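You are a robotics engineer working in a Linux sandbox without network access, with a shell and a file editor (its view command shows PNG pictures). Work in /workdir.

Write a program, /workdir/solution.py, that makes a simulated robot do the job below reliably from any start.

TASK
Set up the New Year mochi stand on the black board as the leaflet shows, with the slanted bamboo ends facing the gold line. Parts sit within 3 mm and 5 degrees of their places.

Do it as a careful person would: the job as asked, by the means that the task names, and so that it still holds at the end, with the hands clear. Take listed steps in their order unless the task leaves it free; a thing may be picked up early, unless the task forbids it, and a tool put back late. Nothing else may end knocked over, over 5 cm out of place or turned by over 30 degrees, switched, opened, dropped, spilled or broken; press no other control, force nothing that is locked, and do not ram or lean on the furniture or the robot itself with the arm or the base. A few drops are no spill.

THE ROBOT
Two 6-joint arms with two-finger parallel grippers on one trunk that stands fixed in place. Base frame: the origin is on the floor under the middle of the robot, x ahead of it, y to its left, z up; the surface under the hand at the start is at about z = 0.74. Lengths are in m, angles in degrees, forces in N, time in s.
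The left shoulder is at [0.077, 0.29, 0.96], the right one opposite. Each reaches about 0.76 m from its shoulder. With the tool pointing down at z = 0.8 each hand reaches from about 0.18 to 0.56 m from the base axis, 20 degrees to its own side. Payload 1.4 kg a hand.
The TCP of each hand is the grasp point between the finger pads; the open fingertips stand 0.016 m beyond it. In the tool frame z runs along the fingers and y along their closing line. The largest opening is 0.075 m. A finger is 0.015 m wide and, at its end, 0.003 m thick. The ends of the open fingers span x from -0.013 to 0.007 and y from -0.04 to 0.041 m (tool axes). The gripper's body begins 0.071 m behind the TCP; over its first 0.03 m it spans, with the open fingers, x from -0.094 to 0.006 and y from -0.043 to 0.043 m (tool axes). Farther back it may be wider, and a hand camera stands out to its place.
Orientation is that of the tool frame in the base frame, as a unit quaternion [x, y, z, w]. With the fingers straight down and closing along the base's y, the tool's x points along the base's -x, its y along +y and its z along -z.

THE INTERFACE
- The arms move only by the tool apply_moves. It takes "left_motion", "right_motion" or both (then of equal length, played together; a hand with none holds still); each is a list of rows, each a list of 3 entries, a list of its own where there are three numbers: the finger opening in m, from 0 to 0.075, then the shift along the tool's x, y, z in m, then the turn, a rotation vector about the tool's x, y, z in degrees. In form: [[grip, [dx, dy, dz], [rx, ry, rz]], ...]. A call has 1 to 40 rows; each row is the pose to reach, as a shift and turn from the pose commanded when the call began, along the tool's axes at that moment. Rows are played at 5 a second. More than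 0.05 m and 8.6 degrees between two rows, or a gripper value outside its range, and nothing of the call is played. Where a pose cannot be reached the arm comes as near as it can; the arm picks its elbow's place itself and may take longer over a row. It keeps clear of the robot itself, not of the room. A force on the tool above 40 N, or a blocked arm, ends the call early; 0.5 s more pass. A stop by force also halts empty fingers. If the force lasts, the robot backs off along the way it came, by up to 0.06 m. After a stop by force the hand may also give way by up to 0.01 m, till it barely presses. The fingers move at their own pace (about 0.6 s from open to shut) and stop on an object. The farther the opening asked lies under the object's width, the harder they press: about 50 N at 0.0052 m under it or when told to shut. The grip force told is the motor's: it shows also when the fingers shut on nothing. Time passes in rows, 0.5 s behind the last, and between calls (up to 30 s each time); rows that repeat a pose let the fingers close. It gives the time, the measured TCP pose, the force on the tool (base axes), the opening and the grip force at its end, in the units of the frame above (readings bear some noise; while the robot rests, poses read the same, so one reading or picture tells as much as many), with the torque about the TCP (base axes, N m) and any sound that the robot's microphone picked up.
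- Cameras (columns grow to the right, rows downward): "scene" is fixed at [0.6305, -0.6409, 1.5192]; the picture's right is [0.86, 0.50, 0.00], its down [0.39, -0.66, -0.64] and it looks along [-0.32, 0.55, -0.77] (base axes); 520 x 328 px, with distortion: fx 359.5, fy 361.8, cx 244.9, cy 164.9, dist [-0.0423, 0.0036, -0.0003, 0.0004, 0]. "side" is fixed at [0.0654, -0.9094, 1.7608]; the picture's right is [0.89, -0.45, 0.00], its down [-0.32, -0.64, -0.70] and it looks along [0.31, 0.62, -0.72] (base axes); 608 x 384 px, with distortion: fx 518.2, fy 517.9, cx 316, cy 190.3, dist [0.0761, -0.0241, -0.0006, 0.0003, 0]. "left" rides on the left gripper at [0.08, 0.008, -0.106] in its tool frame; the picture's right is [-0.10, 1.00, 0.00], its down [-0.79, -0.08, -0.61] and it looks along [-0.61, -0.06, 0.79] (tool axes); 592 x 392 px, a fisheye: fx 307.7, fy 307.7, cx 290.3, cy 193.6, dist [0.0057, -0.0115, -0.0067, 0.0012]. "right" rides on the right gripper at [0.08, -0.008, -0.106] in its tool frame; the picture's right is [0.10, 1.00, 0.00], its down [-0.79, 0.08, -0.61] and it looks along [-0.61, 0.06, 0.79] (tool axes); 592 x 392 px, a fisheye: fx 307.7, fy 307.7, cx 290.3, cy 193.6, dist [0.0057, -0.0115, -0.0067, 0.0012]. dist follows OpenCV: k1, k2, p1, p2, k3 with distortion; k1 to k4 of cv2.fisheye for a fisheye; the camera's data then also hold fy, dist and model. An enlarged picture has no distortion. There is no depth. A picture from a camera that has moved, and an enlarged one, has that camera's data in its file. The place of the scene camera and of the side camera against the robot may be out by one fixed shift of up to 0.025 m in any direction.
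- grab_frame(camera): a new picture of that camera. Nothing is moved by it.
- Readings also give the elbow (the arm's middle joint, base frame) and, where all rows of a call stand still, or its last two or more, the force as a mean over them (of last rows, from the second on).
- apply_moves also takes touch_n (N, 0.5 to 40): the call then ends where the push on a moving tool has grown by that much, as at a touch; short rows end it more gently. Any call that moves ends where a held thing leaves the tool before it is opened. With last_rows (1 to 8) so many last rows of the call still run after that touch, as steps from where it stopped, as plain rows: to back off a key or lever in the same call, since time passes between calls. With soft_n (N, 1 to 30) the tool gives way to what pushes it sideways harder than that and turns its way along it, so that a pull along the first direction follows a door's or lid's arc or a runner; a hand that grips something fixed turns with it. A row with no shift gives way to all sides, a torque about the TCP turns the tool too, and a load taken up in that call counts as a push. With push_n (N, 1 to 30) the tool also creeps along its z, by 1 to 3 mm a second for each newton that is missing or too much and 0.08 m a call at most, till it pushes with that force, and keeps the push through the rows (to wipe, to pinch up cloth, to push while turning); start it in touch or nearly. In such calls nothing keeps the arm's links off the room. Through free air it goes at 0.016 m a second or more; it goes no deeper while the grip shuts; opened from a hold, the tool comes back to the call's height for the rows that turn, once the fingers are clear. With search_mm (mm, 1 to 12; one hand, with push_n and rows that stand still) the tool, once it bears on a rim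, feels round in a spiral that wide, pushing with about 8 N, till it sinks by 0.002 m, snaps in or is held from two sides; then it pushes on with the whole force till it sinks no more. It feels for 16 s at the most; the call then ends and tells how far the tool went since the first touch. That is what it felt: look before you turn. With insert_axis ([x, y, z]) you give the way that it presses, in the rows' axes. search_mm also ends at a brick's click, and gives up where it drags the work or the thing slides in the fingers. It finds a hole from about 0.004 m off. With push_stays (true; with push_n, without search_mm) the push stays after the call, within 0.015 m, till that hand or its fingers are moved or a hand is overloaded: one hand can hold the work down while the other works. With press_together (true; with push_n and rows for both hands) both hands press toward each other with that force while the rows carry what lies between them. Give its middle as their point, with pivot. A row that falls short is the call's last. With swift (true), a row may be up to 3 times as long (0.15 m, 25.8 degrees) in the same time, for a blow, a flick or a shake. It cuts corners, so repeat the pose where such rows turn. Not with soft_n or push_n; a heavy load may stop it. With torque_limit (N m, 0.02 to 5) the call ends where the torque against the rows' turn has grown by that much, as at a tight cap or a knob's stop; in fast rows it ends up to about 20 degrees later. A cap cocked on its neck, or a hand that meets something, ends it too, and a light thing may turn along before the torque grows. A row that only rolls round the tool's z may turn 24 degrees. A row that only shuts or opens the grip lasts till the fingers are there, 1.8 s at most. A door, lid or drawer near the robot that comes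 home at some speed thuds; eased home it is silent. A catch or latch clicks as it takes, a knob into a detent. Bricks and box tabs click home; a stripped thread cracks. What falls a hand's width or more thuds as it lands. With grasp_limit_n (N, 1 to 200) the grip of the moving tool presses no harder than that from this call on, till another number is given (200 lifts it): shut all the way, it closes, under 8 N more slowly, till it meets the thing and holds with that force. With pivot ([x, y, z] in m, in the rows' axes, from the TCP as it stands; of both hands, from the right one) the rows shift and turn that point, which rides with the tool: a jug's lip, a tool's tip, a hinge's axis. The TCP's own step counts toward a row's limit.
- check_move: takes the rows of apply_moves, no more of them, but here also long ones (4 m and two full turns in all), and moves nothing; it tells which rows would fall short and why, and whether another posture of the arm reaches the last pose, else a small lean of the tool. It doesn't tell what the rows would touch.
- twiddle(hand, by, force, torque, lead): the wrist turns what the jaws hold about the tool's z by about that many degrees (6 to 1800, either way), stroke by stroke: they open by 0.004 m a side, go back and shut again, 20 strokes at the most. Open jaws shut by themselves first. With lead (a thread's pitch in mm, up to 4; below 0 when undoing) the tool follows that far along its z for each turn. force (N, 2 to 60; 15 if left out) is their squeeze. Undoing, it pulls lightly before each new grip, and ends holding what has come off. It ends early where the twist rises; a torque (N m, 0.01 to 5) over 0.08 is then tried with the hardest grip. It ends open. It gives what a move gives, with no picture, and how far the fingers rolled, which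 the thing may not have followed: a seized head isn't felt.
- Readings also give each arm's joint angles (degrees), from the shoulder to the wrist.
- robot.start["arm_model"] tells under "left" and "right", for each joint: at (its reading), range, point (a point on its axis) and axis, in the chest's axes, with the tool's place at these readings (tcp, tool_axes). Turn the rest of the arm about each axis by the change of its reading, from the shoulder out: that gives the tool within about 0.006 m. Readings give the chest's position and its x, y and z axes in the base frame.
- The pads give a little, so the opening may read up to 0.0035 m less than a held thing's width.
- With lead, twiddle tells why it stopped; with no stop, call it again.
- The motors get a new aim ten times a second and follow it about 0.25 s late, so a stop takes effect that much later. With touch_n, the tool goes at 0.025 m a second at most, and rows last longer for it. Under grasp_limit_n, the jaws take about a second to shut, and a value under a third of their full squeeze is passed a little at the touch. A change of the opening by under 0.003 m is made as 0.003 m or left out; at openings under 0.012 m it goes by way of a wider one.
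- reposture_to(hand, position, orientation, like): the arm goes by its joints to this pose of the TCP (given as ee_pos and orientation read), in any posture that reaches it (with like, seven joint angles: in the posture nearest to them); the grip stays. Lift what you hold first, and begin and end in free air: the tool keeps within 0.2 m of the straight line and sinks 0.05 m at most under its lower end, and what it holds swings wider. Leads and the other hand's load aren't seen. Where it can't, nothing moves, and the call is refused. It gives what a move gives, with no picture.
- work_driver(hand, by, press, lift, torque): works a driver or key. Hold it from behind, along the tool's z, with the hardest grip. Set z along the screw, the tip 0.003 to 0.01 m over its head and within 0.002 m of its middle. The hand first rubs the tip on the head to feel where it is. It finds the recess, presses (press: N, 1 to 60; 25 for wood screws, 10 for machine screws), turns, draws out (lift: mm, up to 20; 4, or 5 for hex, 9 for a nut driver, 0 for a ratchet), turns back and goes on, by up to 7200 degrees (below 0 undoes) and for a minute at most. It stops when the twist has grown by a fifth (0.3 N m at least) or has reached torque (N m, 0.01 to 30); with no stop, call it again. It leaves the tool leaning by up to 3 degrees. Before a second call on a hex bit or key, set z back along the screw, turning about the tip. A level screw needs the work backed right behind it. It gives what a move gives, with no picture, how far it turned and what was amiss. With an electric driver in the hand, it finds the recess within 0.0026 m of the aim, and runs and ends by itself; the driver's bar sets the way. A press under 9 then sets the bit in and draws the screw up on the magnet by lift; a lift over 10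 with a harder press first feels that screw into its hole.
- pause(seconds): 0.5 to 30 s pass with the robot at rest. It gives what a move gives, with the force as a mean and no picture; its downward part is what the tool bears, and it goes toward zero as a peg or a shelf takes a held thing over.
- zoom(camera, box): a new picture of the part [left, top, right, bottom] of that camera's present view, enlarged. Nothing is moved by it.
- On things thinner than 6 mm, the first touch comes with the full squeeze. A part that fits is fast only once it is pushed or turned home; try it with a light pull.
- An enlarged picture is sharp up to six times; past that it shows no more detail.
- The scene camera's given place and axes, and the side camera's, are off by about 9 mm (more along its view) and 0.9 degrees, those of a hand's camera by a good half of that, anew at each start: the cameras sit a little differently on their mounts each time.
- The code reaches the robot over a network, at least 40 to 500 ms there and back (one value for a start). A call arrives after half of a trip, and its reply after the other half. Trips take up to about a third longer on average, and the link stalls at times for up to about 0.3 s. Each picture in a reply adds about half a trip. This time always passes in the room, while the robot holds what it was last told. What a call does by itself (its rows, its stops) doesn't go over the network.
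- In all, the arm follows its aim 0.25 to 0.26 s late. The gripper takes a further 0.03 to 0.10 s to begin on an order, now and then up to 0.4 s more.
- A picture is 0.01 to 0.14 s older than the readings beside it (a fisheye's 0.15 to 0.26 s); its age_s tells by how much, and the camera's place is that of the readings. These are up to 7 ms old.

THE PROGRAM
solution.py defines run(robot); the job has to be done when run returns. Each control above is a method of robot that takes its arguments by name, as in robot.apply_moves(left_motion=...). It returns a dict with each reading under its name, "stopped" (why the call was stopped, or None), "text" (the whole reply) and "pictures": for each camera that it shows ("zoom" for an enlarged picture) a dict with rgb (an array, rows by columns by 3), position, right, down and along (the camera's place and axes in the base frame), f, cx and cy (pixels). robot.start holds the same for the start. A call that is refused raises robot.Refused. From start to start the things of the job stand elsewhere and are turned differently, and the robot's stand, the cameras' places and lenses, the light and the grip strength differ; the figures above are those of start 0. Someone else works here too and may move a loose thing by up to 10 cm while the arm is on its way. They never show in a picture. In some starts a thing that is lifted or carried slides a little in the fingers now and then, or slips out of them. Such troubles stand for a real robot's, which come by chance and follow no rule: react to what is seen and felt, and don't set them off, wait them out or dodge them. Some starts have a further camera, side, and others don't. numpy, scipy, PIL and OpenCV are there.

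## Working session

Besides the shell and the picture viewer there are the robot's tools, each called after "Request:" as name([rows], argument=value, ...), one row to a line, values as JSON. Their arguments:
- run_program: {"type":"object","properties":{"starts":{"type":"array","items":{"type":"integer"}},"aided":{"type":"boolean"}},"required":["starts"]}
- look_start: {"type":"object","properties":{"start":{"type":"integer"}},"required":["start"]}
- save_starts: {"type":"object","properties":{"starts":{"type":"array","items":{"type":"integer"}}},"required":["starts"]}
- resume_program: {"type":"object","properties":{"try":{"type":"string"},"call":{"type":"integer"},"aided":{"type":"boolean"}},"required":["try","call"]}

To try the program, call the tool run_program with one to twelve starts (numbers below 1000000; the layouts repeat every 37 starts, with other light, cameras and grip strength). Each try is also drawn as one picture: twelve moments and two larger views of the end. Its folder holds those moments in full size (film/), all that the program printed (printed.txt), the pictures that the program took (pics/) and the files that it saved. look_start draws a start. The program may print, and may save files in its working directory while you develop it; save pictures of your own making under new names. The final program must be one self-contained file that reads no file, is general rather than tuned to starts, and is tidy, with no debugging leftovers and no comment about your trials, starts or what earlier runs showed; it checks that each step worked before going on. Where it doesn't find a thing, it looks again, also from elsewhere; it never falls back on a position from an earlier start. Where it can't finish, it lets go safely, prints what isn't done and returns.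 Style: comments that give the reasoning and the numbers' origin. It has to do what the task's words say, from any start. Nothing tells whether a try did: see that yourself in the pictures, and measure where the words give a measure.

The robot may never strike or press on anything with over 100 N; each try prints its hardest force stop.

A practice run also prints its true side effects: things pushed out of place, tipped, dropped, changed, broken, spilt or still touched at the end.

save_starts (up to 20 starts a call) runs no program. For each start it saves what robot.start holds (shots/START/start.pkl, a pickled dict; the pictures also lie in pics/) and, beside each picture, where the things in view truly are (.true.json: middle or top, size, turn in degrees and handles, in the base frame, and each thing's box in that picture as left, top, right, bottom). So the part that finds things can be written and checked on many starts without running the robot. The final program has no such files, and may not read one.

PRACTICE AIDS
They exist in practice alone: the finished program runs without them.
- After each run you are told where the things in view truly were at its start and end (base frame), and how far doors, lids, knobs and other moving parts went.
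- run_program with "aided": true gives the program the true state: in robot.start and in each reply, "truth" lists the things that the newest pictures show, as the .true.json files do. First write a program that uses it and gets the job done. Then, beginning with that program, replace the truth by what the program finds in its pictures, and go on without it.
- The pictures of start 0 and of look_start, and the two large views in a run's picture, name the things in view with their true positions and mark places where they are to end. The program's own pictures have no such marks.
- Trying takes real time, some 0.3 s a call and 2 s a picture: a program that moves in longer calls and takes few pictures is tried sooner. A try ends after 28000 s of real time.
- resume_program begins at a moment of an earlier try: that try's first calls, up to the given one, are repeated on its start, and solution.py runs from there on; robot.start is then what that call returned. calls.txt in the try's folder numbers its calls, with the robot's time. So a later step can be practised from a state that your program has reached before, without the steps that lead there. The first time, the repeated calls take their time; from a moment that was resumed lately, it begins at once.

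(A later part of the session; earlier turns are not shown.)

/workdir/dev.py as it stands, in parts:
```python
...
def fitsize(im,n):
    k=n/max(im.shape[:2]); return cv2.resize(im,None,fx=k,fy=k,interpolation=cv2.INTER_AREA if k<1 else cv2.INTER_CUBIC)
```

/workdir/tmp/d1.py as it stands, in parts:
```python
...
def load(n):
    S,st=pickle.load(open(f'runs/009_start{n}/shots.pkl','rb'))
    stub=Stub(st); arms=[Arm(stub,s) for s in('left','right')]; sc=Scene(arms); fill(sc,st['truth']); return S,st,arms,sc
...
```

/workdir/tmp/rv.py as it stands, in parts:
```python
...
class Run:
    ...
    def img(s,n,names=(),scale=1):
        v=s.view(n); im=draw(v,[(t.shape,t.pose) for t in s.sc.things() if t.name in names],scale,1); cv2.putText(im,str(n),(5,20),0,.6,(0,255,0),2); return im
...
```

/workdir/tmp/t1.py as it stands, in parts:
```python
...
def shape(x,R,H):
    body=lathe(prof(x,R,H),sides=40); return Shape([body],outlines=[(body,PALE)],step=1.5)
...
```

```bash
cd /workdir && grep -v "^   RESULT" tmp/fall.txt | sed -E 's/(TROUBLE [^|]*\| )\1+/\1…/g' | cut -c1-230; grep RESULT tmp/fall.txt | awk '{print $2,$4}' | sort | uniq -c
```

```text
0 0 0s/28s posy (0.35 0.15 0.76) axis 66 lean 90 board (0.45 -0.10) | posl 1.0 | not in its place: posy NOT DONE
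1 1 3s/69s posy (0.49 0.38 0.76) axis -130 lean 90 board (0.50 0.06) | posl 4.4 | pos*l 2.3 | posl 0.5 | not in its place: posy NOT DONE
2 2 3s/65s posy (0.45 0.29 0.76) axis 52 lean 90 board (0.50 -0.04) | posl 2.9 | pos*l 2.3 | posl 0.5 | not in its place: posy NOT DONE
3 3 3s/70s posy (0.36 0.22 0.76) axis 173 lean 90 board (0.45 0.01) | posl 4.4 | pos*l 2.3 | posl 0.5 | not in its place: posy NOT DONE
4 4 3s/68s posy (0.42 0.12 0.76) axis -59 lean 90 board (0.45 -0.10) | posl 4.1 | pos*l 2.3 | posl 0.5 | not in its place: posy NOT DONE
5 5 1s/55s posy (0.51 0.14 0.76) axis 94 lean 90 board (0.55 -0.10) | pos*l 2.4 | posl 0.6 | not in its place: posy NOT DONE
6 6 1s/29s posy (0.36 0.23 0.76) axis -87 lean 90 board (0.50 0.06) | posl 1.2 | not in its place: posy NOT DONE
7 7 3s/49s posy (0.34 0.01 0.76) axis 151 lean 90 board (0.45 -0.04) | posr 4.2 | posr 1.0 | not in its place: posy NOT DONE
8 8 5s/88s posy (0.46 0.21 0.76) axis 6 lean 90 board (0.45 -0.10) | posl 3.8 | posl 3.7 | pos*l 3.0 | posl 0.6 | not in its place: posy NOT DONE
9 9 2s/52s posy (0.37 0.12 0.76) axis -125 lean 90 board (0.45 -0.04) | pos*l 2.7 | posl 0.5 | not in its place: posy NOT DONE
10 10 3s/72s posy (0.34 0.09 0.76) axis 25 lean 90 board (0.45 -0.04) | posl 2.9 | pos*l 2.4 | posl 0.6 | not in its place: posy NOT DONE
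11 11 4s/77s posy (0.39 -0.00 0.76) axis 117 lean 90 board (0.50 0.01) | posr 2.4 | tight | pos*r 2.3 | posr 0.5 | not in its place: posy NOT DONE
12 12 2s/32s posy (0.47 0.45 0.76) axis -87 lean 90 board (0.50 0.06) | posl 1.9 | not in its place: posy NOT DONE
13 13 2s/48s posy (0.31 0.06 0.76) axis 79 lean 90 board (0.45 -0.04) | pos*l 2.4 | posl 0.5 | not in its place: posy NOT DONE
14 14 4s/70s posy (0.30 0.10 0.76) axis -118 lean 90 board (0.45 -0.04) | posl 2.8 | pos*l 2.3 | posl 0.5 | not in its place: posy NOT DONE
15 15 3s/31s posy (0.51 0.09 0.76) axis 158 lean 90 board (0.55 -0.10) | posr 1.6 | not in its place: posy NOT DONE
16 16 2s/46s posy (0.37 0.16 0.76) axis 8 lean 90 board (0.45 -0.04) | posl 4.1 | posl 1.0 | not in its place: posy NOT DONE
17 17 3s/69s posy (0.36 0.16 0.76) axis -57 lean 90 board (0.50 0.01) | posl 3.7 | pos*l 2.5 | posl 0.5 | not in its place: posy NOT DONE
18 18 3s/71s posy (0.43 0.38 0.76) axis -163 lean 90 board (0.50 0.01) | posl 3.8 | pos*l 3.6 | posl 0.5 | not in its place: posy NOT DONE
19 19 0s/28s posy (0.40 0.28 0.76) axis 78 lean 90 board (0.45 0.10) | posl 1.1 | not in its place: posy NOT DONE
0 0 106s/2011s fan (0.57 -0.47 0.74) axis 120 lean 90 board (0.45 -0.10) | fanr 5.6 | pos*r 1.6 | fanr 5.6 | face 0.26 | fanr 5.6 | tight | face 0.26 | fanr 5.6 | tight | face 0.26 | fanr 5.6 | tight | face 0.26 | fanr 5.6 | tight
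1 1 3s/0s fan (0.45 -0.08 0.74) axis -19 lean 90 board (0.50 0.06) | TROUBLE no grip takes the fan toward its place | …not in its place: fan, posy, posy | not finished: no grip takes the fan toward its place NOT DONE
2 2 4s/0s fan (0.51 -0.23 0.74) axis -45 lean 90 board (0.50 -0.04) | TROUBLE no grip takes the fan toward its place | …not in its place: fan, posy, posy | not finished: no grip takes the fan toward its place NOT DONE
3 3 24s/0s fan (0.35 -0.23 0.74) axis 9 lean 90 board (0.45 0.01) | TROUBLE no grip takes the fan toward its place | …not in its place: fan, posy, posy | not finished: no grip takes the fan toward its place NOT DONE
4 4 13s/0s fan (0.41 -0.39 0.74) axis 56 lean 90 board (0.45 -0.10) | TROUBLE no grip takes the fan toward its place | …not in its place: fan, posy, posy | not finished: no grip takes the fan toward its place NOT DONE
5 5 12s/65s fan (0.54 -0.23 0.74) axis -14 lean 90 board (0.55 -0.10) | fanr 6.3 | pos*r 1.8 | fanr 6.3 | TROUBLE the left arm: no clear way | fanr 2.9 | TROUBLE the left arm: no clear way | fanr 2.9 | TROUBLE the left arm: no cle
6 6 21s/0s fan (0.52 -0.24 0.74) axis 61 lean 90 board (0.50 0.06) | TROUBLE no grip takes the fan toward its place | …not in its place: fan, posy, posy | not finished: no grip takes the fan toward its place NOT DONE
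7 7 2s/68s fan (0.48 -0.42 0.74) axis 81 lean 90 board (0.45 -0.04) | fanHr 4.8 | face 0.67 | fanl 0.2 | face 0.82 | not in its place: posy, posy NOT DONE
8 8 3s/0s fan (0.57 -0.35 0.74) axis 138 lean 90 board (0.45 -0.10) | TROUBLE no grip takes the fan toward its place | …not in its place: fan, posy, posy | not finished: no grip takes the fan toward its place NOT DONE
9 9 3s/0s fan (0.53 -0.00 0.76) axis -117 lean 90 board (0.45 -0.04) | TROUBLE no grip takes the fan toward its place | …not in its place: fan, posy, posy | not finished: no grip takes the fan toward its place NOT DONE
10 10 101s/2193s fan (0.60 -0.13 0.74) axis -111 lean 90 board (0.45 -0.04) | fanr 5.8 | tight | face 0.26 | fanr 5.6 | tight | tight | face 0.26 | fanr 5.6 | tight | tight | face 0.26 | fanr 5.6 | tight | tight | face 0.26 | fanr
11 11 4s/0s fan (0.79 -0.27 0.74) axis 162 lean 90 board (0.50 0.01) | TROUBLE no grip takes the fan toward its place | …not in its place: fan, posy, posy | not finished: no grip takes the fan toward its place NOT DONE
Traceback (most recent call last):
  File "/workdir/tmp/fall.py", line 24, in <module>
    job=dry(n%20,0,n,prep(k)); print('   RESULT',k,n,job.scene.parts[k].done,flush=True)
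  File "/workdir/tmp/sim.py", line 54, in dry
    try: out+=job.work()
              ~~~~~~~~^^
  File "/workdir/src/90_job.py", line 455, in work
    self.set_down(arm)
    ~~~~~~~~~~~~~^^^^^
  File "/workdir/src/90_job.py", line 431, in set_down
    move = self.scene.way_out(part)
  File "/workdir/src/70_planning.py", line 281, in way_out
    spots = (self.holder.pose @ IN_HOLDER)[None] if part is self.fan else self.free_spots(part)
             ~~~~~~~~~~~~~~~~~^~~~~~~~~~~
ValueError: matmul: Input operand 0 does not have enough dimensions (has 0, gufunc core with signature (n?,k),(k,m?)->(n?,m?) requires 1)
     11 5 False
      1 5 True
     20 6 True
      1 print(' 
```

```bash
cd /workdir && sed -n '/PLAN pedestal @20/,/PLAN pedestal @82/p' runs/023_start0/log.txt | cut -c1-150; sed -n '/PLAN pedestal @145/,/PLAN dish/p' runs/023_start0/log.txt | cut -c1-150
```

```text
PLAN pedestal @20 t35 left cost 0.3 40/34  > 40/48 goal [-0.0, 0.0, 0.0] 
  measure pedestal @24 t58 q0.75 n263 [2.2 0.3 1.2 | 0.2 -0.2 0.2] est-truth 2.6 -0.1 z1.5 yaw -0.3 lean 0.3/0
  approach @25 t62 [-1.7 0.8 -2.6 | 0.3 0.3 0.2]
  measure pedestal @27 t62 q0.73 n250 [0.2 0.2 0.6 | -0.0 0.0 0.1] est-truth 2.8 0.1 z2.1 yaw -0.3 lean 0.3/0
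  nudge [0.5 0.3 0.3 | -2.1 -0.9 -0.4]
  grip @29 t66 0.0 -> 55.4 mm 23.1 N
  board True q0.97 n482 seen [1.6 0.4 1.3 | -0.1 0.1 0.1] drift [-0.0 -0.0 0.0 | 0.0 -0.0 -0.0]
  measure pedestal @33 t73 q0.68 n177 [-0.5 1.1 0.2 | 0.2 -0.4 1.8] est-truth 0.5 1.1 z1.2 yaw 1.5 lean 0.5/1
  board True q0.96 n451 seen [0.7 0.8 -0.7 | 0.1 0.0 -0.0] drift [-0.2 -0.1 0.1 | 0.0 -0.0 0.0]
  measure pedestal @36 t75 q0.68 n176 [-0.1 0.0 0.0 | -0.1 -0.1 0.1] est-truth 0.2 1.2 z1.3 yaw 2.0 lean 0.6/1
  approach @37 t79 [-0.3 0.1 -2.1 | 0.3 0.2 -0.2]
  stir @39 t86 [0.4 -0.0 7.5 | 0.3 -1.2 0.3]
  board True q0.95 n458 seen [-0.0 -0.2 0.2 | 0.1 -0.1 0.2] drift [-0.0 0.1 0.0 | -0.0 0.0 -0.1]
  measure pedestal @41 t86 q0.95 n136 [-0.4 0.1 0.1 | 0.1 0.9 0.2] est-truth 0.2 0.8 z0.5 yaw 2.4 lean 0.4/0
  board True q0.95 n472 seen [0.3 0.1 0.3 | -0.0 -0.0 -0.0] drift [-0.2 -0.1 -0.1 | 0.0 0.0 -0.0]
  measure pedestal @44 t89 q0.93 n136 [0.0 0.0 0.0 | 0.1 -0.0 0.1] est-truth -0.5 0.8 z0.8 yaw 1.8 lean 1.1/1
  board True q0.96 n439 seen [-0.0 0.2 -0.2 | -0.0 0.0 -0.0] drift [-0.1 -0.2 0.0 | 0.0 0.0 -0.0]
  measure pedestal @47 t91 q0.96 n136 [-0.0 -0.0 -0.0 | -0.0 0.0 -0.0] est-truth -0.2 1.3 z0.3 yaw 1.7 lean 0.1/0
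  approach @48 t94 [-1.0 1.4 -4.0 | 0.3 0.1 0.1]
  nudge [-0.9 1.8 -1.2 | 0.3 0.1 0.2]
  nudge [-0.0 0.2 -0.5 | -0.5 -0.1 0.7]
  stir @52 t105 [0.6 -0.2 7.5 | 0.4 -1.2 0.1]
  board True q0.96 n456 seen [0.2 0.1 -0.3 | 0.1 -0.0 0.1] drift [-0.2 -0.1 0.3 | -0.0 0.0 -0.1]
  measure pedestal @54 t105 q0.98 n136 [0.0 0.0 0.3 | 0.0 -0.1 0.1] est-truth 0.1 1.3 z1.2 yaw 2.1 lean 1.3/1
  board True q0.95 n478 seen [0.0 -0.2 0.3 | -0.1 0.1 -0.1] drift [-0.2 0.0 0.0 | 0.0 -0.0 -0.0]
  measure pedestal @57 t107 q0.94 n136 [0.0 -0.0 0.0 | 0.0 -0.0 -0.1] est-truth 0.4 0.8 z2.0 yaw 1.8 lean 1.1/2
  board True q0.97 n448 seen [-0.1 0.1 0.3 | 0.0 -0.1 0.0] drift [-0.0 -0.1 -0.2 | 0.0 0.0 -0.0]
  measure pedestal @60 t109 q0.95 n136 [-0.0 -0.0 0.0 | -0.0 0.0 -0.0] est-truth 0.1 1.2 z1.6 yaw 2.2 lean 0.2/1
  approach @61 t113 [-1.5 -0.2 -2.5 | 0.4 0.3 -0.0]
  nudge [-0.8 0.5 -2.7 | 0.4 -0.1 -0.2]
  nudge [-0.7 0.9 -2.8 | 0.6 -0.2 -0.3]
  nudge [-0.8 0.9 -3.0 | 0.7 -0.2 -0.4]
  nudge [-0.5 0.7 -3.1 | 0.6 -0.2 -0.3]
  stir @67 t126 [6.7 -5.6 10.4 | -1.1 -2.0 -0.1]
  board True q0.95 n446 seen [-0.0 0.0 -0.4 | 0.1 -0.0 0.1] drift [0.0 -0.0 0.1 | -0.1 0.0 -0.1]
  measure pedestal @69 t126 q0.96 n135 [0.1 -0.1 1.0 | 0.1 -0.4 -0.5] est-truth 0.4 0.7 z2.0 yaw 1.3 lean 2.6/1
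  board True q0.96 n481 seen [0.3 -0.2 0.1 | -0.1 0.0 -0.1] drift [-0.2 0.1 0.0 | 0.1 0.0 0.0]
  measure pedestal @72 t128 q0.96 n135 [0.1 -0.0 -0.0 | 0.0 -0.0 -0.0] est-truth 0.4 0.4 z3.6 yaw 1.8 lean 0.9/3
  board True q0.97 n441 seen [-0.2 0.2 -0.2 | 0.1 -0.0 -0.0] drift [-0.0 -0.1 0.2 | -0.0 0.0 0.0]
  measure pedestal @75 t130 q0.96 n135 [-0.1 -0.0 -0.0 | -0.1 0.0 -0.0] est-truth -0.1 0.8 z2.8 yaw 1.8 lean 0.2/3
  approach @76 t134 [-0.5 0.5 -1.2 | -0.0 0.1 0.3]
  stir @78 t142 [1.1 0.1 2.3 | 0.2 -0.9 0.6]
  board True q0.96 n438 seen [-0.0 0.2 -0.0 | 0.1 -0.0 0.1] drift [-0.0 -0.2 0.2 | -0.0 0.0 -0.0]
  measure pedestal @80 t142 q0.93 n134 [-0.1 -0.0 0.4 | 0.1 -0.2 0.0] est-truth -0.3 0.5 z2.8 yaw 1.5 lean 1.1/2
TROUBLE @81 t144 the pedestal won't go into its place
PLAN pedestal @82 t146 left cost 0.2 41/47 held > 42/52 goal [0.0, 0.0, 0.0] 
PLAN pedestal @145 t238 right cost 0.2 10/45  > 10/44 goal [-0.0, 0.0, 0.0] 
  measure pedestal @149 t251 q0.81 n286 [-0.1 1.8 0.1 | 0.0 -0.4 -0.1] est-truth -0.9 -0.3 z-0.7 yaw -0.4 lean 0.3/0
  approach @150 t255 [-0.5 -0.5 0.1 | 0.2 -0.1 0.0]
  measure pedestal @152 t255 q0.94 n286 [0.1 0.4 0.9 | 0.1 -0.1 0.0] est-truth -0.8 0.0 z0.2 yaw -0.3 lean 0.5/0
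  grip @153 t257 0.0 -> 55.4 mm 23.9 N
  board True q0.97 n465 seen [-0.1 1.0 1.4 | 0.2 -0.1 -0.4] drift [0.3 -0.5 0.0 | -0.1 -0.0 0.2]
  measure pedestal @157 t265 q0.93 n238 [0.4 0.5 -0.1 | -0.0 -0.4 -0.7] est-truth 0.4 -0.1 z-0.0 yaw 0.7 lean 0.2/0
  approach @158 t268 [-0.1 -0.3 -1.8 | -0.3 -0.0 -0.0]
  board True q0.99 n447 seen [-0.4 -0.6 -0.5 | -0.0 0.1 -0.2] drift [0.2 -0.3 0.2 | -0.0 0.0 0.2]
  measure pedestal @161 t271 q0.93 n238 [0.1 0.1 0.1 | 0.1 -0.1 0.1] est-truth 0.7 0.0 z0.2 yaw 0.3 lean 0.4/1
  SEATED [0.5 0.5 0.2 | 0.3 0.3 0.3]
  grip @162 t273 70.0 -> 70.3 mm 0.1 N
  board True q0.97 n475 seen [0.1 -0.8 -0.9 | -0.1 0.1 -0.1] drift [-0.0 0.1 0.3 | -0.0 0.0 0.2]
  measure pedestal @165 t276 q1.00 n286 [0.7 0.4 -0.3 | -0.0 -0.2 0.2] est-truth 0.7 0.1 z-0.3 yaw 0.2 lean 0.2/0
  MISPLACED pedestal 0.23
PLAN dish @165 t276 right cost 0.1 19/38  > 19/56 goal [0.0, 0.0, 40.0] 
```

```bash
cd /workdir && export PYTHONPATH=$PYTHONPATH:/workdir/tmp && python3 - <<'E'
from rv import *
R=Run('023_start0')
ims=[fitsize(R.img(n,('pedestal','board')),520) for n in (24,27,33,41,157,161)]
h=max(i.shape[0] for i in ims); ims=[cv2.copyMakeBorder(i,0,h-i.shape[0],0,520-i.shape[1],0) for i in ims]
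cv2.imwrite('tmp/a.png',np.vstack([np.hstack(ims[:3]),np.hstack(ims[3:])]))
E
```

```text
(no output)
```

View /workdir/tmp/a.png

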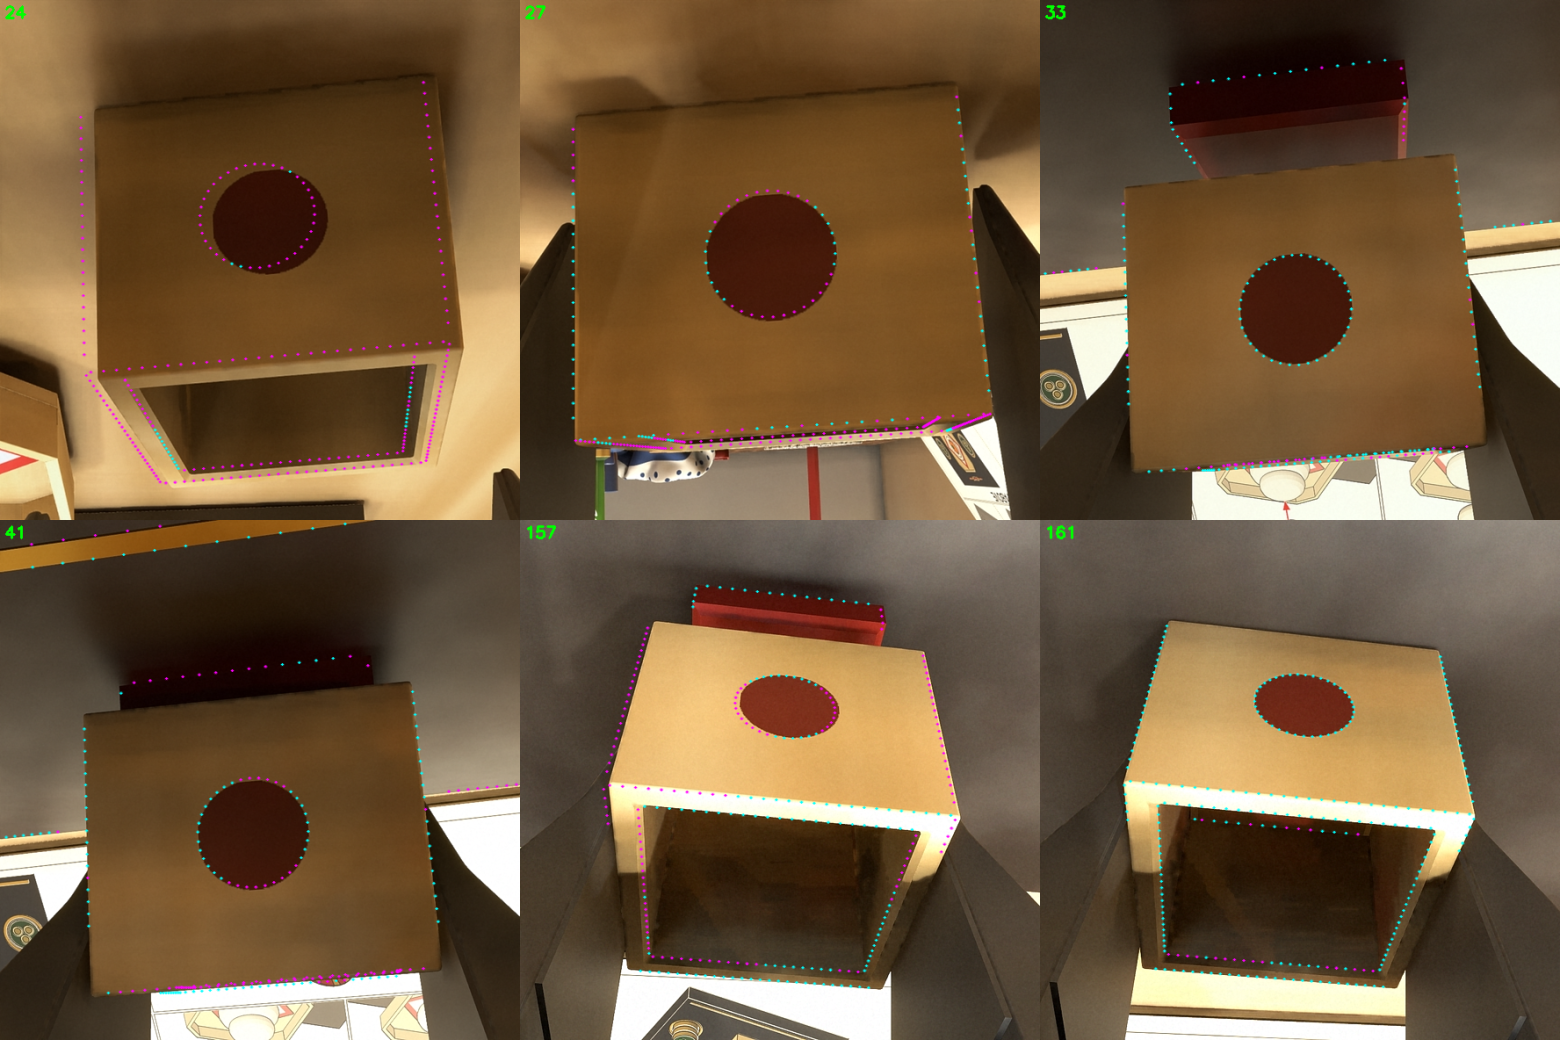

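```bash
cd /workdir && sed -n '/PLAN fan/,/PLAN posy/p' runs/023_start0/log.txt | grep -v "^  board" | cut -c1-150; sed -n '/INSPECT/,$p' runs/023_start0/log.txt | grep fan;  echo; sed -n '/PLAN fan @194/,/PLAN posy/p' runs/023_start2/log.txt | grep -v "^  board" | cut -c1-150
```

```text
PLAN fan @255 t416 right cost 0.3 39/17  > 40/22 goal [66.0, -0.0, -16.0] 
  measure fan @258 t420 q0.83 n336 [3.7 1.0 -0.3 | -0.1 -0.6 1.1] est-truth 1.8 1.2 z-0.8 yaw -0.0 lean 1.2/1
  approach @259 t425 [0.6 -0.4 -1.4 | -0.5 0.2 -0.1]
  measure fan @261 t425 q0.79 n317 [0.3 0.6 0.4 | 0.4 -0.1 0.0] est-truth 1.9 1.3 z-0.4 yaw 0.0 lean 1.1/1
  nudge [0.4 2.1 -1.0 | -0.4 0.0 0.2]
  grip @263 t428 0.0 -> 2.1 mm 49.8 N
  watch @266 t439 left face 0.83
  measure fan @270 t439 q0.88 n409 [0.5 -0.0 1.9 | 0.3 0.0 0.3] est-truth 0.2 0.0 z1.5 yaw 1.0 lean 0.3/0
  measure fan @275 t442 q0.88 n405 [0.0 -0.1 -0.2 | -0.0 0.0 0.0] est-truth 0.7 0.5 z1.9 yaw 0.9 lean 1.0/1
  approach @276 t446 [-1.4 1.5 -1.7 | 0.3 0.5 -0.1]
  nudge [0.6 -2.8 -3.8 | -0.9 -0.0 -0.2]
  nudge [-0.8 0.8 -3.6 | -0.1 0.3 -0.1]
  nudge [-0.3 1.0 -3.6 | -0.1 -0.4 0.8]
  nudge [-0.4 1.1 -3.8 | -0.1 -0.4 0.8]
  stir @282 t459 [0.4 0.6 0.1 | 0.1 -0.3 -0.1]
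  measure fan @286 t459 q0.89 n364 [0.1 0.3 0.1 | 0.2 -0.1 0.1] est-truth 0.4 0.6 z0.9 yaw 0.9 lean 0.2/0
  SEATED [1.0 1.0 0.1 | 0.1 -0.2 -0.1]
  grip @287 t462 6.5 -> 6.1 mm 0.0 N
  PEEK fan tilt (1, [0.518, -0.095, 0.825])
  grip @289 t464 17.0 -> 17.3 mm 0.1 N
  PEEK fan tilt (2, [0.52, -0.095, 0.825])
  measure fan @295 t467 q0.89 n526 [1.1 0.8 0.2 | -0.1 1.6 -1.0] est-truth -0.0 0.8 z1.0 yaw 1.0 lean 1.6/2
  MISPLACED fan 1.02
NOTE steady
  measure fan @299 t475 q0.83 n271 [-0.2 -0.9 -1.0 | -0.1 0.1 0.0] est-truth -0.1 -0.0 z-0.1 yaw 1.0 lean 1.7/2
  approach @300 t480 [0.4 0.2 1.0 | 0.1 0.2 0.2]
  measure fan @302 t480 q0.84 n262 [-0.3 -0.2 0.1 | -0.2 0.0 -0.1] est-truth -0.3 0.1 z0.0 yaw 0.9 lean 1.8/2
  nudge [-0.5 1.1 -2.5 | 0.6 -0.4 2.0]
  grip @304 t484 6.5 -> 6.3 mm 0.0 N
  PEEK fan tilt (1, [0.516, -0.095, 0.825])
  grip @306 t485 17.0 -> 17.3 mm 0.0 N
  PEEK fan tilt (1, [0.516, -0.095, 0.825])
  watch @309 t494 left face 0.90
  measure fan @313 t494 q0.85 n474 [0.6 0.4 -0.2 | -0.1 -1.4 2.9] est-truth -0.2 0.4 z0.6 yaw 0.9 lean 1.4/1
  MISPLACED fan 0.63
PLAN posy @313 t494 left cost 1.5 30/29  > 29/70 goal [0.0, 98.0, -6.0] 
  measure fan @390 t614 q0.83 n399 [-0.2 0.4 0.3 | 0.2 0.1 -0.1] est-truth 0.8 0.5 z0.9 yaw 0.8 lean 1.2/1
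  MISPLACED fan 0.61

PLAN fan @194 t364 left cost 0.4 58/39 held > 60/32 goal [66.0, 0.0, -16.0] 
  watch @197 t382 right face 0.90
  measure fan @201 t382 q0.90 n335 [0.2 1.1 0.8 | -1.0 -0.2 -0.5] est-truth 0.8 1.2 z1.4 yaw -0.4 lean 1.0/1
  approach @202 t387 [2.2 3.0 -0.3 | 0.3 -0.1 0.4]
  nudge [-1.0 0.1 1.8 | -0.4 0.3 -0.0]
  nudge [0.3 -1.6 2.1 | -0.6 -0.2 -0.3]
  nudge [1.3 1.7 -0.3 | 0.2 -0.1 0.4]
  nudge [0.1 0.5 0.9 | -0.1 0.9 1.3]
  stir @208 t402 [3.1 4.4 13.9 | -1.4 0.5 0.8]
  measure fan @212 t402 q0.95 n309 [-0.7 -0.1 -0.1 | -0.0 0.3 -0.3] est-truth 1.2 0.8 z1.2 yaw -0.6 lean 1.4/1
  measure fan @217 t406 q0.90 n340 [0.5 0.2 0.3 | 0.0 -0.2 -0.2] est-truth 1.5 0.9 z1.5 yaw -1.1 lean 1.7/2
  measure fan @222 t410 q0.88 n336 [0.0 -0.2 -0.3 | -0.1 -0.0 -0.2] est-truth 1.1 0.7 z0.9 yaw -1.2 lean 0.1/0
  approach @223 t415 [-0.1 0.6 -4.3 | 0.6 0.6 0.3]
  nudge [0.1 -0.2 -1.7 | 0.2 0.7 1.0]
  stir @226 t424 [0.5 0.7 0.2 | -0.2 0.1 0.5]
  measure fan @230 t424 q0.92 n279 [-0.1 -0.2 0.4 | -0.1 0.0 0.1] est-truth 0.8 0.2 z1.0 yaw -1.4 lean 0.2/0
  SEATED [0.5 0.5 0.2 | -0.2 0.0 0.7]
  grip @231 t428 6.5 -> 6.2 mm 0.0 N
  PEEK fan tilt (2, [0.568, -0.043, 0.825])
  grip @233 t430 17.0 -> 17.2 mm 0.1 N
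  PEEK fan tilt (2, [0.568, -0.043, 0.825])
  measure fan @239 t434 q0.82 n497 [0.6 1.2 -0.0 | -1.8 0.3 1.4] est-truth 1.2 1.0 z1.8 yaw -0.7 lean 1.8/2
  MISPLACED fan 1.09
NOTE steady
  measure fan @243 t442 q0.71 n267 [0.1 -1.3 -0.3 | 0.3 -0.0 0.1] est-truth 1.2 -0.7 z1.4 yaw -0.6 lean 1.5/2
  approach @244 t448 [1.6 1.4 -0.3 | 0.1 -0.3 0.3]
  measure fan @246 t448 q0.78 n304 [-0.3 -0.4 -0.3 | 0.1 -0.1 0.0] est-truth 0.7 -1.3 z1.2 yaw -0.6 lean 1.3/2
  nudge [0.3 -0.1 -2.8 | -1.2 -0.8 1.2]
  grip @248 t453 6.5 -> 6.3 mm 0.1 N
  PEEK fan tilt (2, [0.568, -0.043, 0.825])
  grip @250 t455 17.0 -> 17.4 mm 0.0 N
  PEEK fan tilt (2, [0.568, -0.043, 0.825])
  watch @253 t464 right face 0.92
  measure fan @257 t464 q0.82 n454 [0.7 0.4 -0.1 | -1.7 0.3 1.3] est-truth 1.1 0.7 z1.7 yaw -0.7 lean 1.7/2
  MISPLACED fan 0.97
NOTE steady
  measure fan @261 t473 q0.71 n268 [0.1 -1.0 -0.1 | 0.2 0.0 -0.0] est-truth 1.2 -0.5 z1.5 yaw -0.7 lean 1.5/2
  approach @262 t478 [1.0 1.4 -2.8 | 0.5 0.2 0.3]
  measure fan @264 t478 q0.79 n303 [-0.3 -0.4 -0.1 | 0.1 -0.1 0.2] est-truth 0.6 -1.1 z1.4 yaw -0.5 lean 1.3/2
  nudge [-1.7 2.0 -7.6 | -1.8 -0.7 0.3]
  nudge [-3.3 0.3 -6.1 | -2.5 0.5 0.7]
  nudge [-0.0 -2.0 -3.2 | -3.3 -0.6 0.4]
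  nudge [-0.0 -2.2 -3.3 | -3.3 -0.6 0.4]
  nudge [-0.1 -2.4 -3.5 | -3.4 -0.5 0.4]
  grip @270 t490 6.5 -> 6.6 mm 0.1 N
  PEEK fan tilt (2, [0.568, -0.043, 0.825])
  grip @272 t492 17.0 -> 16.7 mm 0.0 N
  PEEK fan tilt (2, [0.568, -0.043, 0.825])
  watch @275 t501 right face 0.93
  measure fan @279 t501 q0.82 n447 [0.5 0.4 -0.1 | -1.7 0.3 1.4] est-truth 0.9 0.7 z1.7 yaw -0.6 lean 1.7/2
  MISPLACED fan 0.95
PLAN fan @279 t501 left cost 0.7 66/28  > 65/29 goal [66.0, 0.0, -16.0] 
  measure fan @283 t510 q0.71 n262 [0.3 -0.6 0.0 | 0.1 -0.0 0.1] est-truth 1.2 -0.0 z1.7 yaw -0.6 lean 1.6/2
  approach @284 t516 [1.1 1.0 -1.6 | 0.3 -0.2 0.2]
  measure fan @286 t516 q0.81 n302 [-0.2 -0.3 -0.1 | 0.1 -0.1 -0.0] est-truth 0.8 -0.5 z1.7 yaw -0.6 lean 1.5/2
  grip @287 t518 0.0 -> 2.1 mm 54.4 N
  watch @290 t528 right face 0.90
  measure fan @294 t528 q0.88 n351 [0.0 1.1 -0.1 | -0.2 -0.0 -0.6] est-truth 1.2 1.0 z0.6 yaw -0.4 lean 0.2/0
  measure fan @299 t533 q0.91 n343 [0.0 0.0 0.1 | -0.0 -0.0 -0.3] est-truth 0.8 1.2 z0.7 yaw -1.3 lean 0.3/0
  approach @300 t538 [0.2 -0.2 -1.3 | 0.0 -0.0 -0.2]
  stir @302 t546 [2.4 4.4 13.4 | -1.7 0.3 0.4]
  measure fan @306 t546 q0.93 n322 [-0.5 0.6 -3.2 | 0.1 0.1 -0.0] est-truth 0.8 0.8 z-0.9 yaw -0.7 lean 1.5/1
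  measure fan @311 t550 q0.92 n332 [0.3 -0.7 3.4 | -0.1 -0.1 -0.4] est-truth 1.0 1.0 z2.7 yaw -1.6 lean 1.0/1
  measure fan @316 t554 q0.91 n340 [0.1 0.2 -0.3 | 0.1 -0.0 0.0] est-truth 1.4 0.8 z1.1 yaw -1.1 lean 0.3/1
  approach @317 t559 [-0.3 0.0 -0.8 | -0.2 0.3 0.1]
  nudge [-1.4 0.8 -6.2 | -0.1 0.4 -0.2]
  nudge [0.4 0.6 -6.3 | -0.2 -0.3 -0.7]
  nudge [0.4 0.7 -6.5 | -0.2 -0.3 -0.6]
  nudge [-0.4 0.0 -6.1 | -0.4 -0.2 -0.8]
  measure fan @326 t569 q0.93 n290 [-0.0 -0.7 -0.1 | -0.1 -0.0 0.3] est-truth 0.6 0.3 z1.6 yaw -1.4 lean 0.1/1
  SEATED [0.8 0.3 0.8 | 0.0 -0.1 0.6]
  grip @327 t573 6.5 -> 6.2 mm 0.0 N
  PEEK fan tilt (0, [0.568, -0.045, 0.825])
  grip @329 t574 17.0 -> 17.2 mm 0.1 N
  PEEK fan tilt (0, [0.568, -0.045, 0.825])
  measure fan @335 t578 q0.81 n493 [0.6 0.8 0.0 | -0.2 0.3 1.5] est-truth 1.0 1.2 z0.8 yaw -0.5 lean 0.4/0
  MISPLACED fan 0.51
PLAN posy @335 t578 left cost 0.9 29/21  > 29/36 goal [-0.0, 98.0, -6.0] 
```

```bash
cd /workdir && export PYTHONPATH=$PYTHONPATH:/workdir/tmp && cat tmp/n4.py; cat > tmp/f4.py <<'E'
import pickle,sys
for run in sys.argv[1:]:
    V=pickle.load(open(f'/workdir/runs/{run}/views.pkl','rb'))[0]; last=None; out=[]
    for v in V:
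        t=[t for t in v['truth'] or [] if t['name']=='paper fan']
        if t and t[0]['centre'][2]<.8262:
            s=(t[0]['centre'][0],t[0]['centre'][1],t[0].get('tilt'),t[0]['yaw'])
            if s!=last: out.append('@%d %s'%(v['n'],s))
            last=s; n=v['n']
    print(run,' '.join(out),'..',n)
E
python3 tmp/f4.py 023_start{0,2,3,8,9,16,18}; grep -E "PLAN|INSPECT|NOTE|PEEK|stir" runs/023_start9/log.txt | sed -n '/PLAN fan/,$p' | cut -c1-100;  grep -E "PLAN|INSPECT|NOTE|PEEK|stir" runs/023_start16/log.txt | sed -n '/PLAN fan/,$p' | cut -c1-100
```

```text
# truth of one thing through the pictures of a run, printed when it changes
from rv import *
run,name=sys.argv[1:3]; a=int(sys.argv[3]) if len(sys.argv)>3 else 0
V=pickle.load(open(f'/workdir/runs/{run}/views.pkl','rb'))[0]; last=None
for v in V:
    t=[(t['centre'],t['yaw'],t['tilt']) for t in v['truth'] or [] if name in t['name']]
    if v['n']>=a and t:
        if t!=last: print('\n',v['n'],v['side'][0],t,end=' ')
        else: print(v['n'],end=' ')
        last=t
023_start0 @283 (0.517, -0.095, 0, -91.0) @292 (0.52, -0.095, 2, -92.0) @310 (0.516, -0.095, 1, -88.0) @372 (0.515, -0.095, 1, -88.0) .. 394
023_start2 @227 (0.568, -0.045, 0, -88.0) @236 (0.568, -0.043, 2, -88.0) @323 (0.568, -0.045, 1, -88.0) @332 (0.568, -0.045, 0, -88.0) .. 417
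023_start3 @266 (0.519, 0.004, 1, -91.0) @275 (0.518, 0.005, 0, -91.0) .. 351
023_start8 @203 (0.518, -0.095, 1, -90.0) @212 (0.518, -0.095, 0, -90.0) .. 295
023_start9 @245 (0.518, -0.044, 1, -90.0) @254 (0.517, -0.045, 1, -89.0) @274 (0.514, -0.045, 3, -89.0) @278 (0.514, -0.045, 3, -90.0) @361 (0.518, -0.045, 0, -90.0) .. 386
023_start16 @156 (0.518, -0.045, 0, -90.0) @165 (0.517, -0.045, 1, -90.0) @224 (0.514, -0.045, 3, -90.0) @297 (0.516, -0.045, 2, -88.0) @325 (0.519, -0.045, 0, -91.0) @334 (0.519, -0.045, 1, -90.0) .. 359
023_start18 @211 (0.569, 0.004, 1, -92.0) @220 (0.568, 0.006, 0, -91.0) @243 (0.568, 0.005, 0, -91.0) .. 310
PLAN fan @221 t332 right cost 0.6 39/28  > 40/35 goal [66.0, -0.0, -16.0] 
  PEEK fan tilt (1, [0.517, -0.045, 0.825])
  PEEK fan tilt (3, [0.514, -0.045, 0.825])
PLAN posy @257 t376 right cost 0.5 39/65  > 40/53 goal [0.0, -98.0, -6.0] 
PLAN posy @279 t417 right cost 1.7 9/41  > 10/54 goal [-170.0, -19.0, -22.0] 
PLAN posy @292 t449 right cost 1.5 9/55 held > 9/55 goal [-170.0, -39.0, -22.0] 
PLAN posy @300 t460 left cost 0.5 40/53  > 40/55 goal [0.0, 98.0, -6.0] 
INSPECT @322 t505
NOTE steady
  PEEK fan tilt (0, [0.518, -0.045, 0.825])
  PEEK fan tilt (3, [0.514, -0.045, 0.825])
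INSPECT @364 t558
PLAN fan @133 t222 right cost 0.3 39/31  > 40/37 goal [66.0, -0.0, -16.0] 
  PEEK fan tilt (1, [0.517, -0.045, 0.825])
  PEEK fan tilt (1, [0.517, -0.045, 0.825])
NOTE steady
  PEEK fan tilt (1, [0.517, -0.045, 0.825])
  PEEK fan tilt (1, [0.517, -0.045, 0.825])
PLAN posy @187 t292 left cost 1.7 19/56  > 19/51 goal [-75.0, 259.0, -22.0] 
PLAN posy @201 t323 left cost 1.6 21/55 held > 23/51 goal [-77.0, 359.0, -22.0] 
PLAN posy @209 t334 left cost 0.5 40/40  > 40/58 goal [0.0, 98.0, -6.0] 
PLAN posy @229 t372 right cost 0.5 40/58  > 40/52 goal [-0.0, -98.0, -6.0] 
INSPECT @254 t416
NOTE steady
  PEEK fan tilt (2, [0.516, -0.045, 0.825])
  PEEK fan tilt (2, [0.516, -0.045, 0.825])
PLAN fan @300 t475 right cost 0.3 45/41  > 45/41 goal [66.0, 0.0, -16.0] 
  PEEK fan tilt (1, [0.519, -0.045, 0.825])
  PEEK fan tilt (1, [0.519, -0.045, 0.825])
INSPECT @337 t521
```

```bash
cd /workdir && sed -n '/PLAN fan/,$p' runs/023_start5/log.txt | cut -c1-150 | head -42; sed -n '/@256 t521/,$p' runs/023_start5/log.txt | grep -v "^  board" | cut -c1-150 | head -50
```

```text
PLAN fan @175 t322 right cost 6.3 70/51  > 70/43 goal [-103.0, 151.0, 18.0] handover
  measure fan @178 t327 q0.94 n241 [-1.3 0.3 2.8 | 0.2 -0.2 1.1] est-truth 0.6 0.4 z1.3 yaw -0.4 lean 0.3/1
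  approach @179 t334 [-1.4 1.1 -0.7 | -0.2 0.0 0.1]
  measure fan @181 t334 q0.83 n239 [0.8 -0.8 0.3 | 0.0 -0.8 -0.2] est-truth 0.3 -0.4 z1.6 yaw -0.6 lean 1.0/1
  grip @182 t337 0.0 -> 8.9 mm 50.1 N
  watch @185 t354 left face 0.63
  measure fan @187 t354 q0.95 n283 [-1.1 1.0 -1.8 | 0.6 0.0 0.2] est-truth -1.2 0.7 z-1.6 yaw -0.5 lean 0.8/0
  measure fan @190 t360 q0.44 n225 NONE
TROUBLE @190 t360 the fan isn't where it was
PLAN fan @191 t363 right cost 3.1 69/50 held > 69/32 goal [-105.0, 31.0, 18.0] handover
  watch @194 t379 left face 0.43
  measure fan @196 t379 q0.96 n286 [1.2 -0.5 -0.2 | -0.0 0.0 0.1] est-truth -0.2 0.4 z-1.2 yaw -0.3 lean 0.1/1
  measure fan @199 t385 q0.56 n234 [-3.4 -1.7 -0.7 | -0.4 2.0 -2.3] est-truth -0.7 -1.6 z-2.8 yaw -1.7 lean 1.9/1
  approach @200 t390 [0.3 -0.1 0.9 | -0.3 -0.4 0.4]
  measure fan @202 t390 q0.50 n258 NONE
  measure fan @206 t396 q0.47 n211 NONE
TROUBLE @206 t396 the fan isn't where it was
PLAN fan @207 t399 right cost 3.2 69/33 held > 71/40 goal [-103.0, 151.0, 18.0] handover
  watch @210 t416 left face 0.63
  measure fan @212 t416 q0.97 n285 [1.3 2.9 0.9 | 0.9 -1.8 2.1] est-truth -1.3 1.0 z-0.9 yaw -0.2 lean 2.2/2
  measure fan @215 t422 q0.47 n214 NONE
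TROUBLE @215 t422 the fan isn't where it was
PLAN fan @216 t425 right cost 3.1 71/46 held > 69/32 goal [-105.0, 31.0, 18.0] handover
  watch @219 t442 left face 0.42
  measure fan @221 t442 q0.97 n280 [-0.3 -1.6 0.1 | 0.2 -0.1 -0.3] est-truth -1.9 -0.6 z-2.1 yaw -0.1 lean 0.7/0
  measure fan @224 t447 q0.54 n233 [1.1 -0.5 -0.3 | -0.1 1.0 -2.1] est-truth 0.6 -1.6 z-2.2 yaw -2.2 lean 1.1/0
  approach @225 t453 [-0.6 0.4 1.3 | 0.1 -0.1 0.7]
  measure fan @227 t453 q0.46 n256 NONE
  measure fan @231 t459 q0.45 n212 NONE
TROUBLE @231 t459 the fan isn't where it was
PLAN fan @232 t462 right cost 3.1 69/33 held > 70/42 goal [-103.0, 151.0, 18.0] handover
  watch @235 t478 left face 0.63
  measure fan @237 t478 q0.94 n284 [-1.8 2.6 0.3 | 0.2 -0.7 2.2] est-truth -1.5 1.7 z-0.9 yaw -0.4 lean 1.2/1
  measure fan @240 t484 q0.51 n216 [-3.9 -0.7 -2.0 | -1.4 1.6 -2.0] est-truth -3.5 2.7 z-2.8 yaw -2.3 lean 1.0/1
  approach @241 t490 [0.8 1.0 2.5 | -0.3 -0.2 0.3]
  measure fan @243 t490 q0.45 n255 NONE
  measure fan @247 t496 q0.43 n214 NONE
TROUBLE @247 t496 the fan isn't where it was
PLAN fan @248 t499 right cost 2.8 70/49 held > 71/40 goal [-104.0, 91.0, 18.0] handover
  watch @251 t515 left face 0.42
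  measure fan @253 t515 q0.97 n288 [5.3 -0.5 1.9 | 1.0 -2.1 1.7] est-truth 0.0 1.6 z-1.3 yaw -0.8 lean 2.3/2
  measure fan @256 t521 q0.47 n213 NONE
  measure fan @256 t521 q0.47 n213 NONE
TROUBLE @256 t521 the fan isn't where it was
  measure fan @262 t540 q0.96 n77 [0.1 -1.9 0.3 | -0.9 -0.7 0.1] est-truth -0.1 0.4 z0.7 yaw -0.7 lean 1.0/1
  approach @263 t544 [-0.7 0.6 -1.1 | -0.4 0.1 0.1]
  nudge [0.7 2.0 1.5 | -0.0 -0.2 0.1]
  nudge [0.6 0.1 1.5 | -0.9 -0.1 0.5]
  measure fan @268 t552 q1.00 n46 [0.4 -0.1 3.5 | -0.1 -0.5 0.1] est-truth -0.7 0.0 z2.7 yaw -0.6 lean 0.9/1
  measure fan @271 t556 q1.00 n72 [-0.1 0.0 0.4 | 0.1 0.3 -0.0] est-truth -0.3 -0.4 z4.4 yaw -0.7 lean 0.4/2
  approach @272 t560 [0.4 -0.3 1.2 | -0.1 -0.3 0.3]
  nudge [1.0 -0.1 -2.4 | -0.1 -0.3 0.3]
  nudge [0.6 0.2 -2.9 | -0.1 -0.2 0.3]
  stir @276 t573 [4.2 -0.0 3.3 | -0.4 -1.5 0.1]
  measure fan @278 t573 q0.99 n46 [-0.4 0.4 -0.6 | 0.2 -0.1 -0.1] est-truth -0.4 0.5 z3.1 yaw 0.4 lean 1.5/1
  measure fan @281 t577 q1.00 n72 [-0.6 0.1 0.3 | 0.1 0.5 -0.1] est-truth -0.1 -0.1 z2.9 yaw 0.3 lean 0.6/3
  approach @282 t581 [0.2 -0.0 2.1 | -0.3 -0.3 0.3]
  stir @284 t591 [3.1 0.1 2.8 | -0.3 -1.3 0.1]
  measure fan @286 t591 q1.00 n46 [-0.2 0.1 -0.0 | 0.1 0.2 -0.0] est-truth 0.1 0.5 z3.1 yaw 0.5 lean 1.2/1
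  measure fan @289 t595 q1.00 n72 [-0.4 0.0 0.3 | 0.0 0.4 -0.0] est-truth -0.2 0.5 z3.2 yaw 0.2 lean 0.8/3
  approach @290 t599 [0.3 -1.6 0.1 | -0.2 0.1 -0.2]
  nudge [1.6 -0.8 0.3 | -0.2 -0.4 0.4]
  nudge [0.3 -0.3 -1.2 | -0.1 -0.1 0.4]
  stir @294 t612 [2.3 0.7 3.3 | -0.3 -1.4 0.3]
  measure fan @296 t612 q1.00 n48 [-0.2 0.1 -0.0 | 0.1 0.2 -0.0] est-truth 0.2 0.1 z3.6 yaw -0.4 lean 1.2/1
TROUBLE @297 t616 the fan won't go into its place
  grip @299 t621 13.5 -> 13.9 mm 0.0 N
  grip @300 t622 24.0 -> 23.8 mm 0.1 N
END @302 t631 cpu 40
```

```bash
cd /workdir && export PYTHONPATH=$PYTHONPATH:/workdir/tmp && python3 - <<'E'
from rv import *
R=Run('023_start5')
print([n for n in R.by if 175<n<216])
ims=[fitsize(R.img(n,('fan',)),520) for n in (186,187,189,190,205,206) if n in R.by]
h=max(i.shape[0] for i in ims); ims=[cv2.copyMakeBorder(i,0,h-i.shape[0],0,520-i.shape[1],0) for i in ims]
ims+=[ims[0]*0]*(6-len(ims))
cv2.imwrite('tmp/a.png',np.vstack([np.hstack(ims[:3]),np.hstack(ims[3:])]))
E
```

```text
[177, 178, 180, 181, 186, 187, 189, 190, 195, 196, 198, 199, 201, 202, 205, 206, 211, 212, 214, 215]
```

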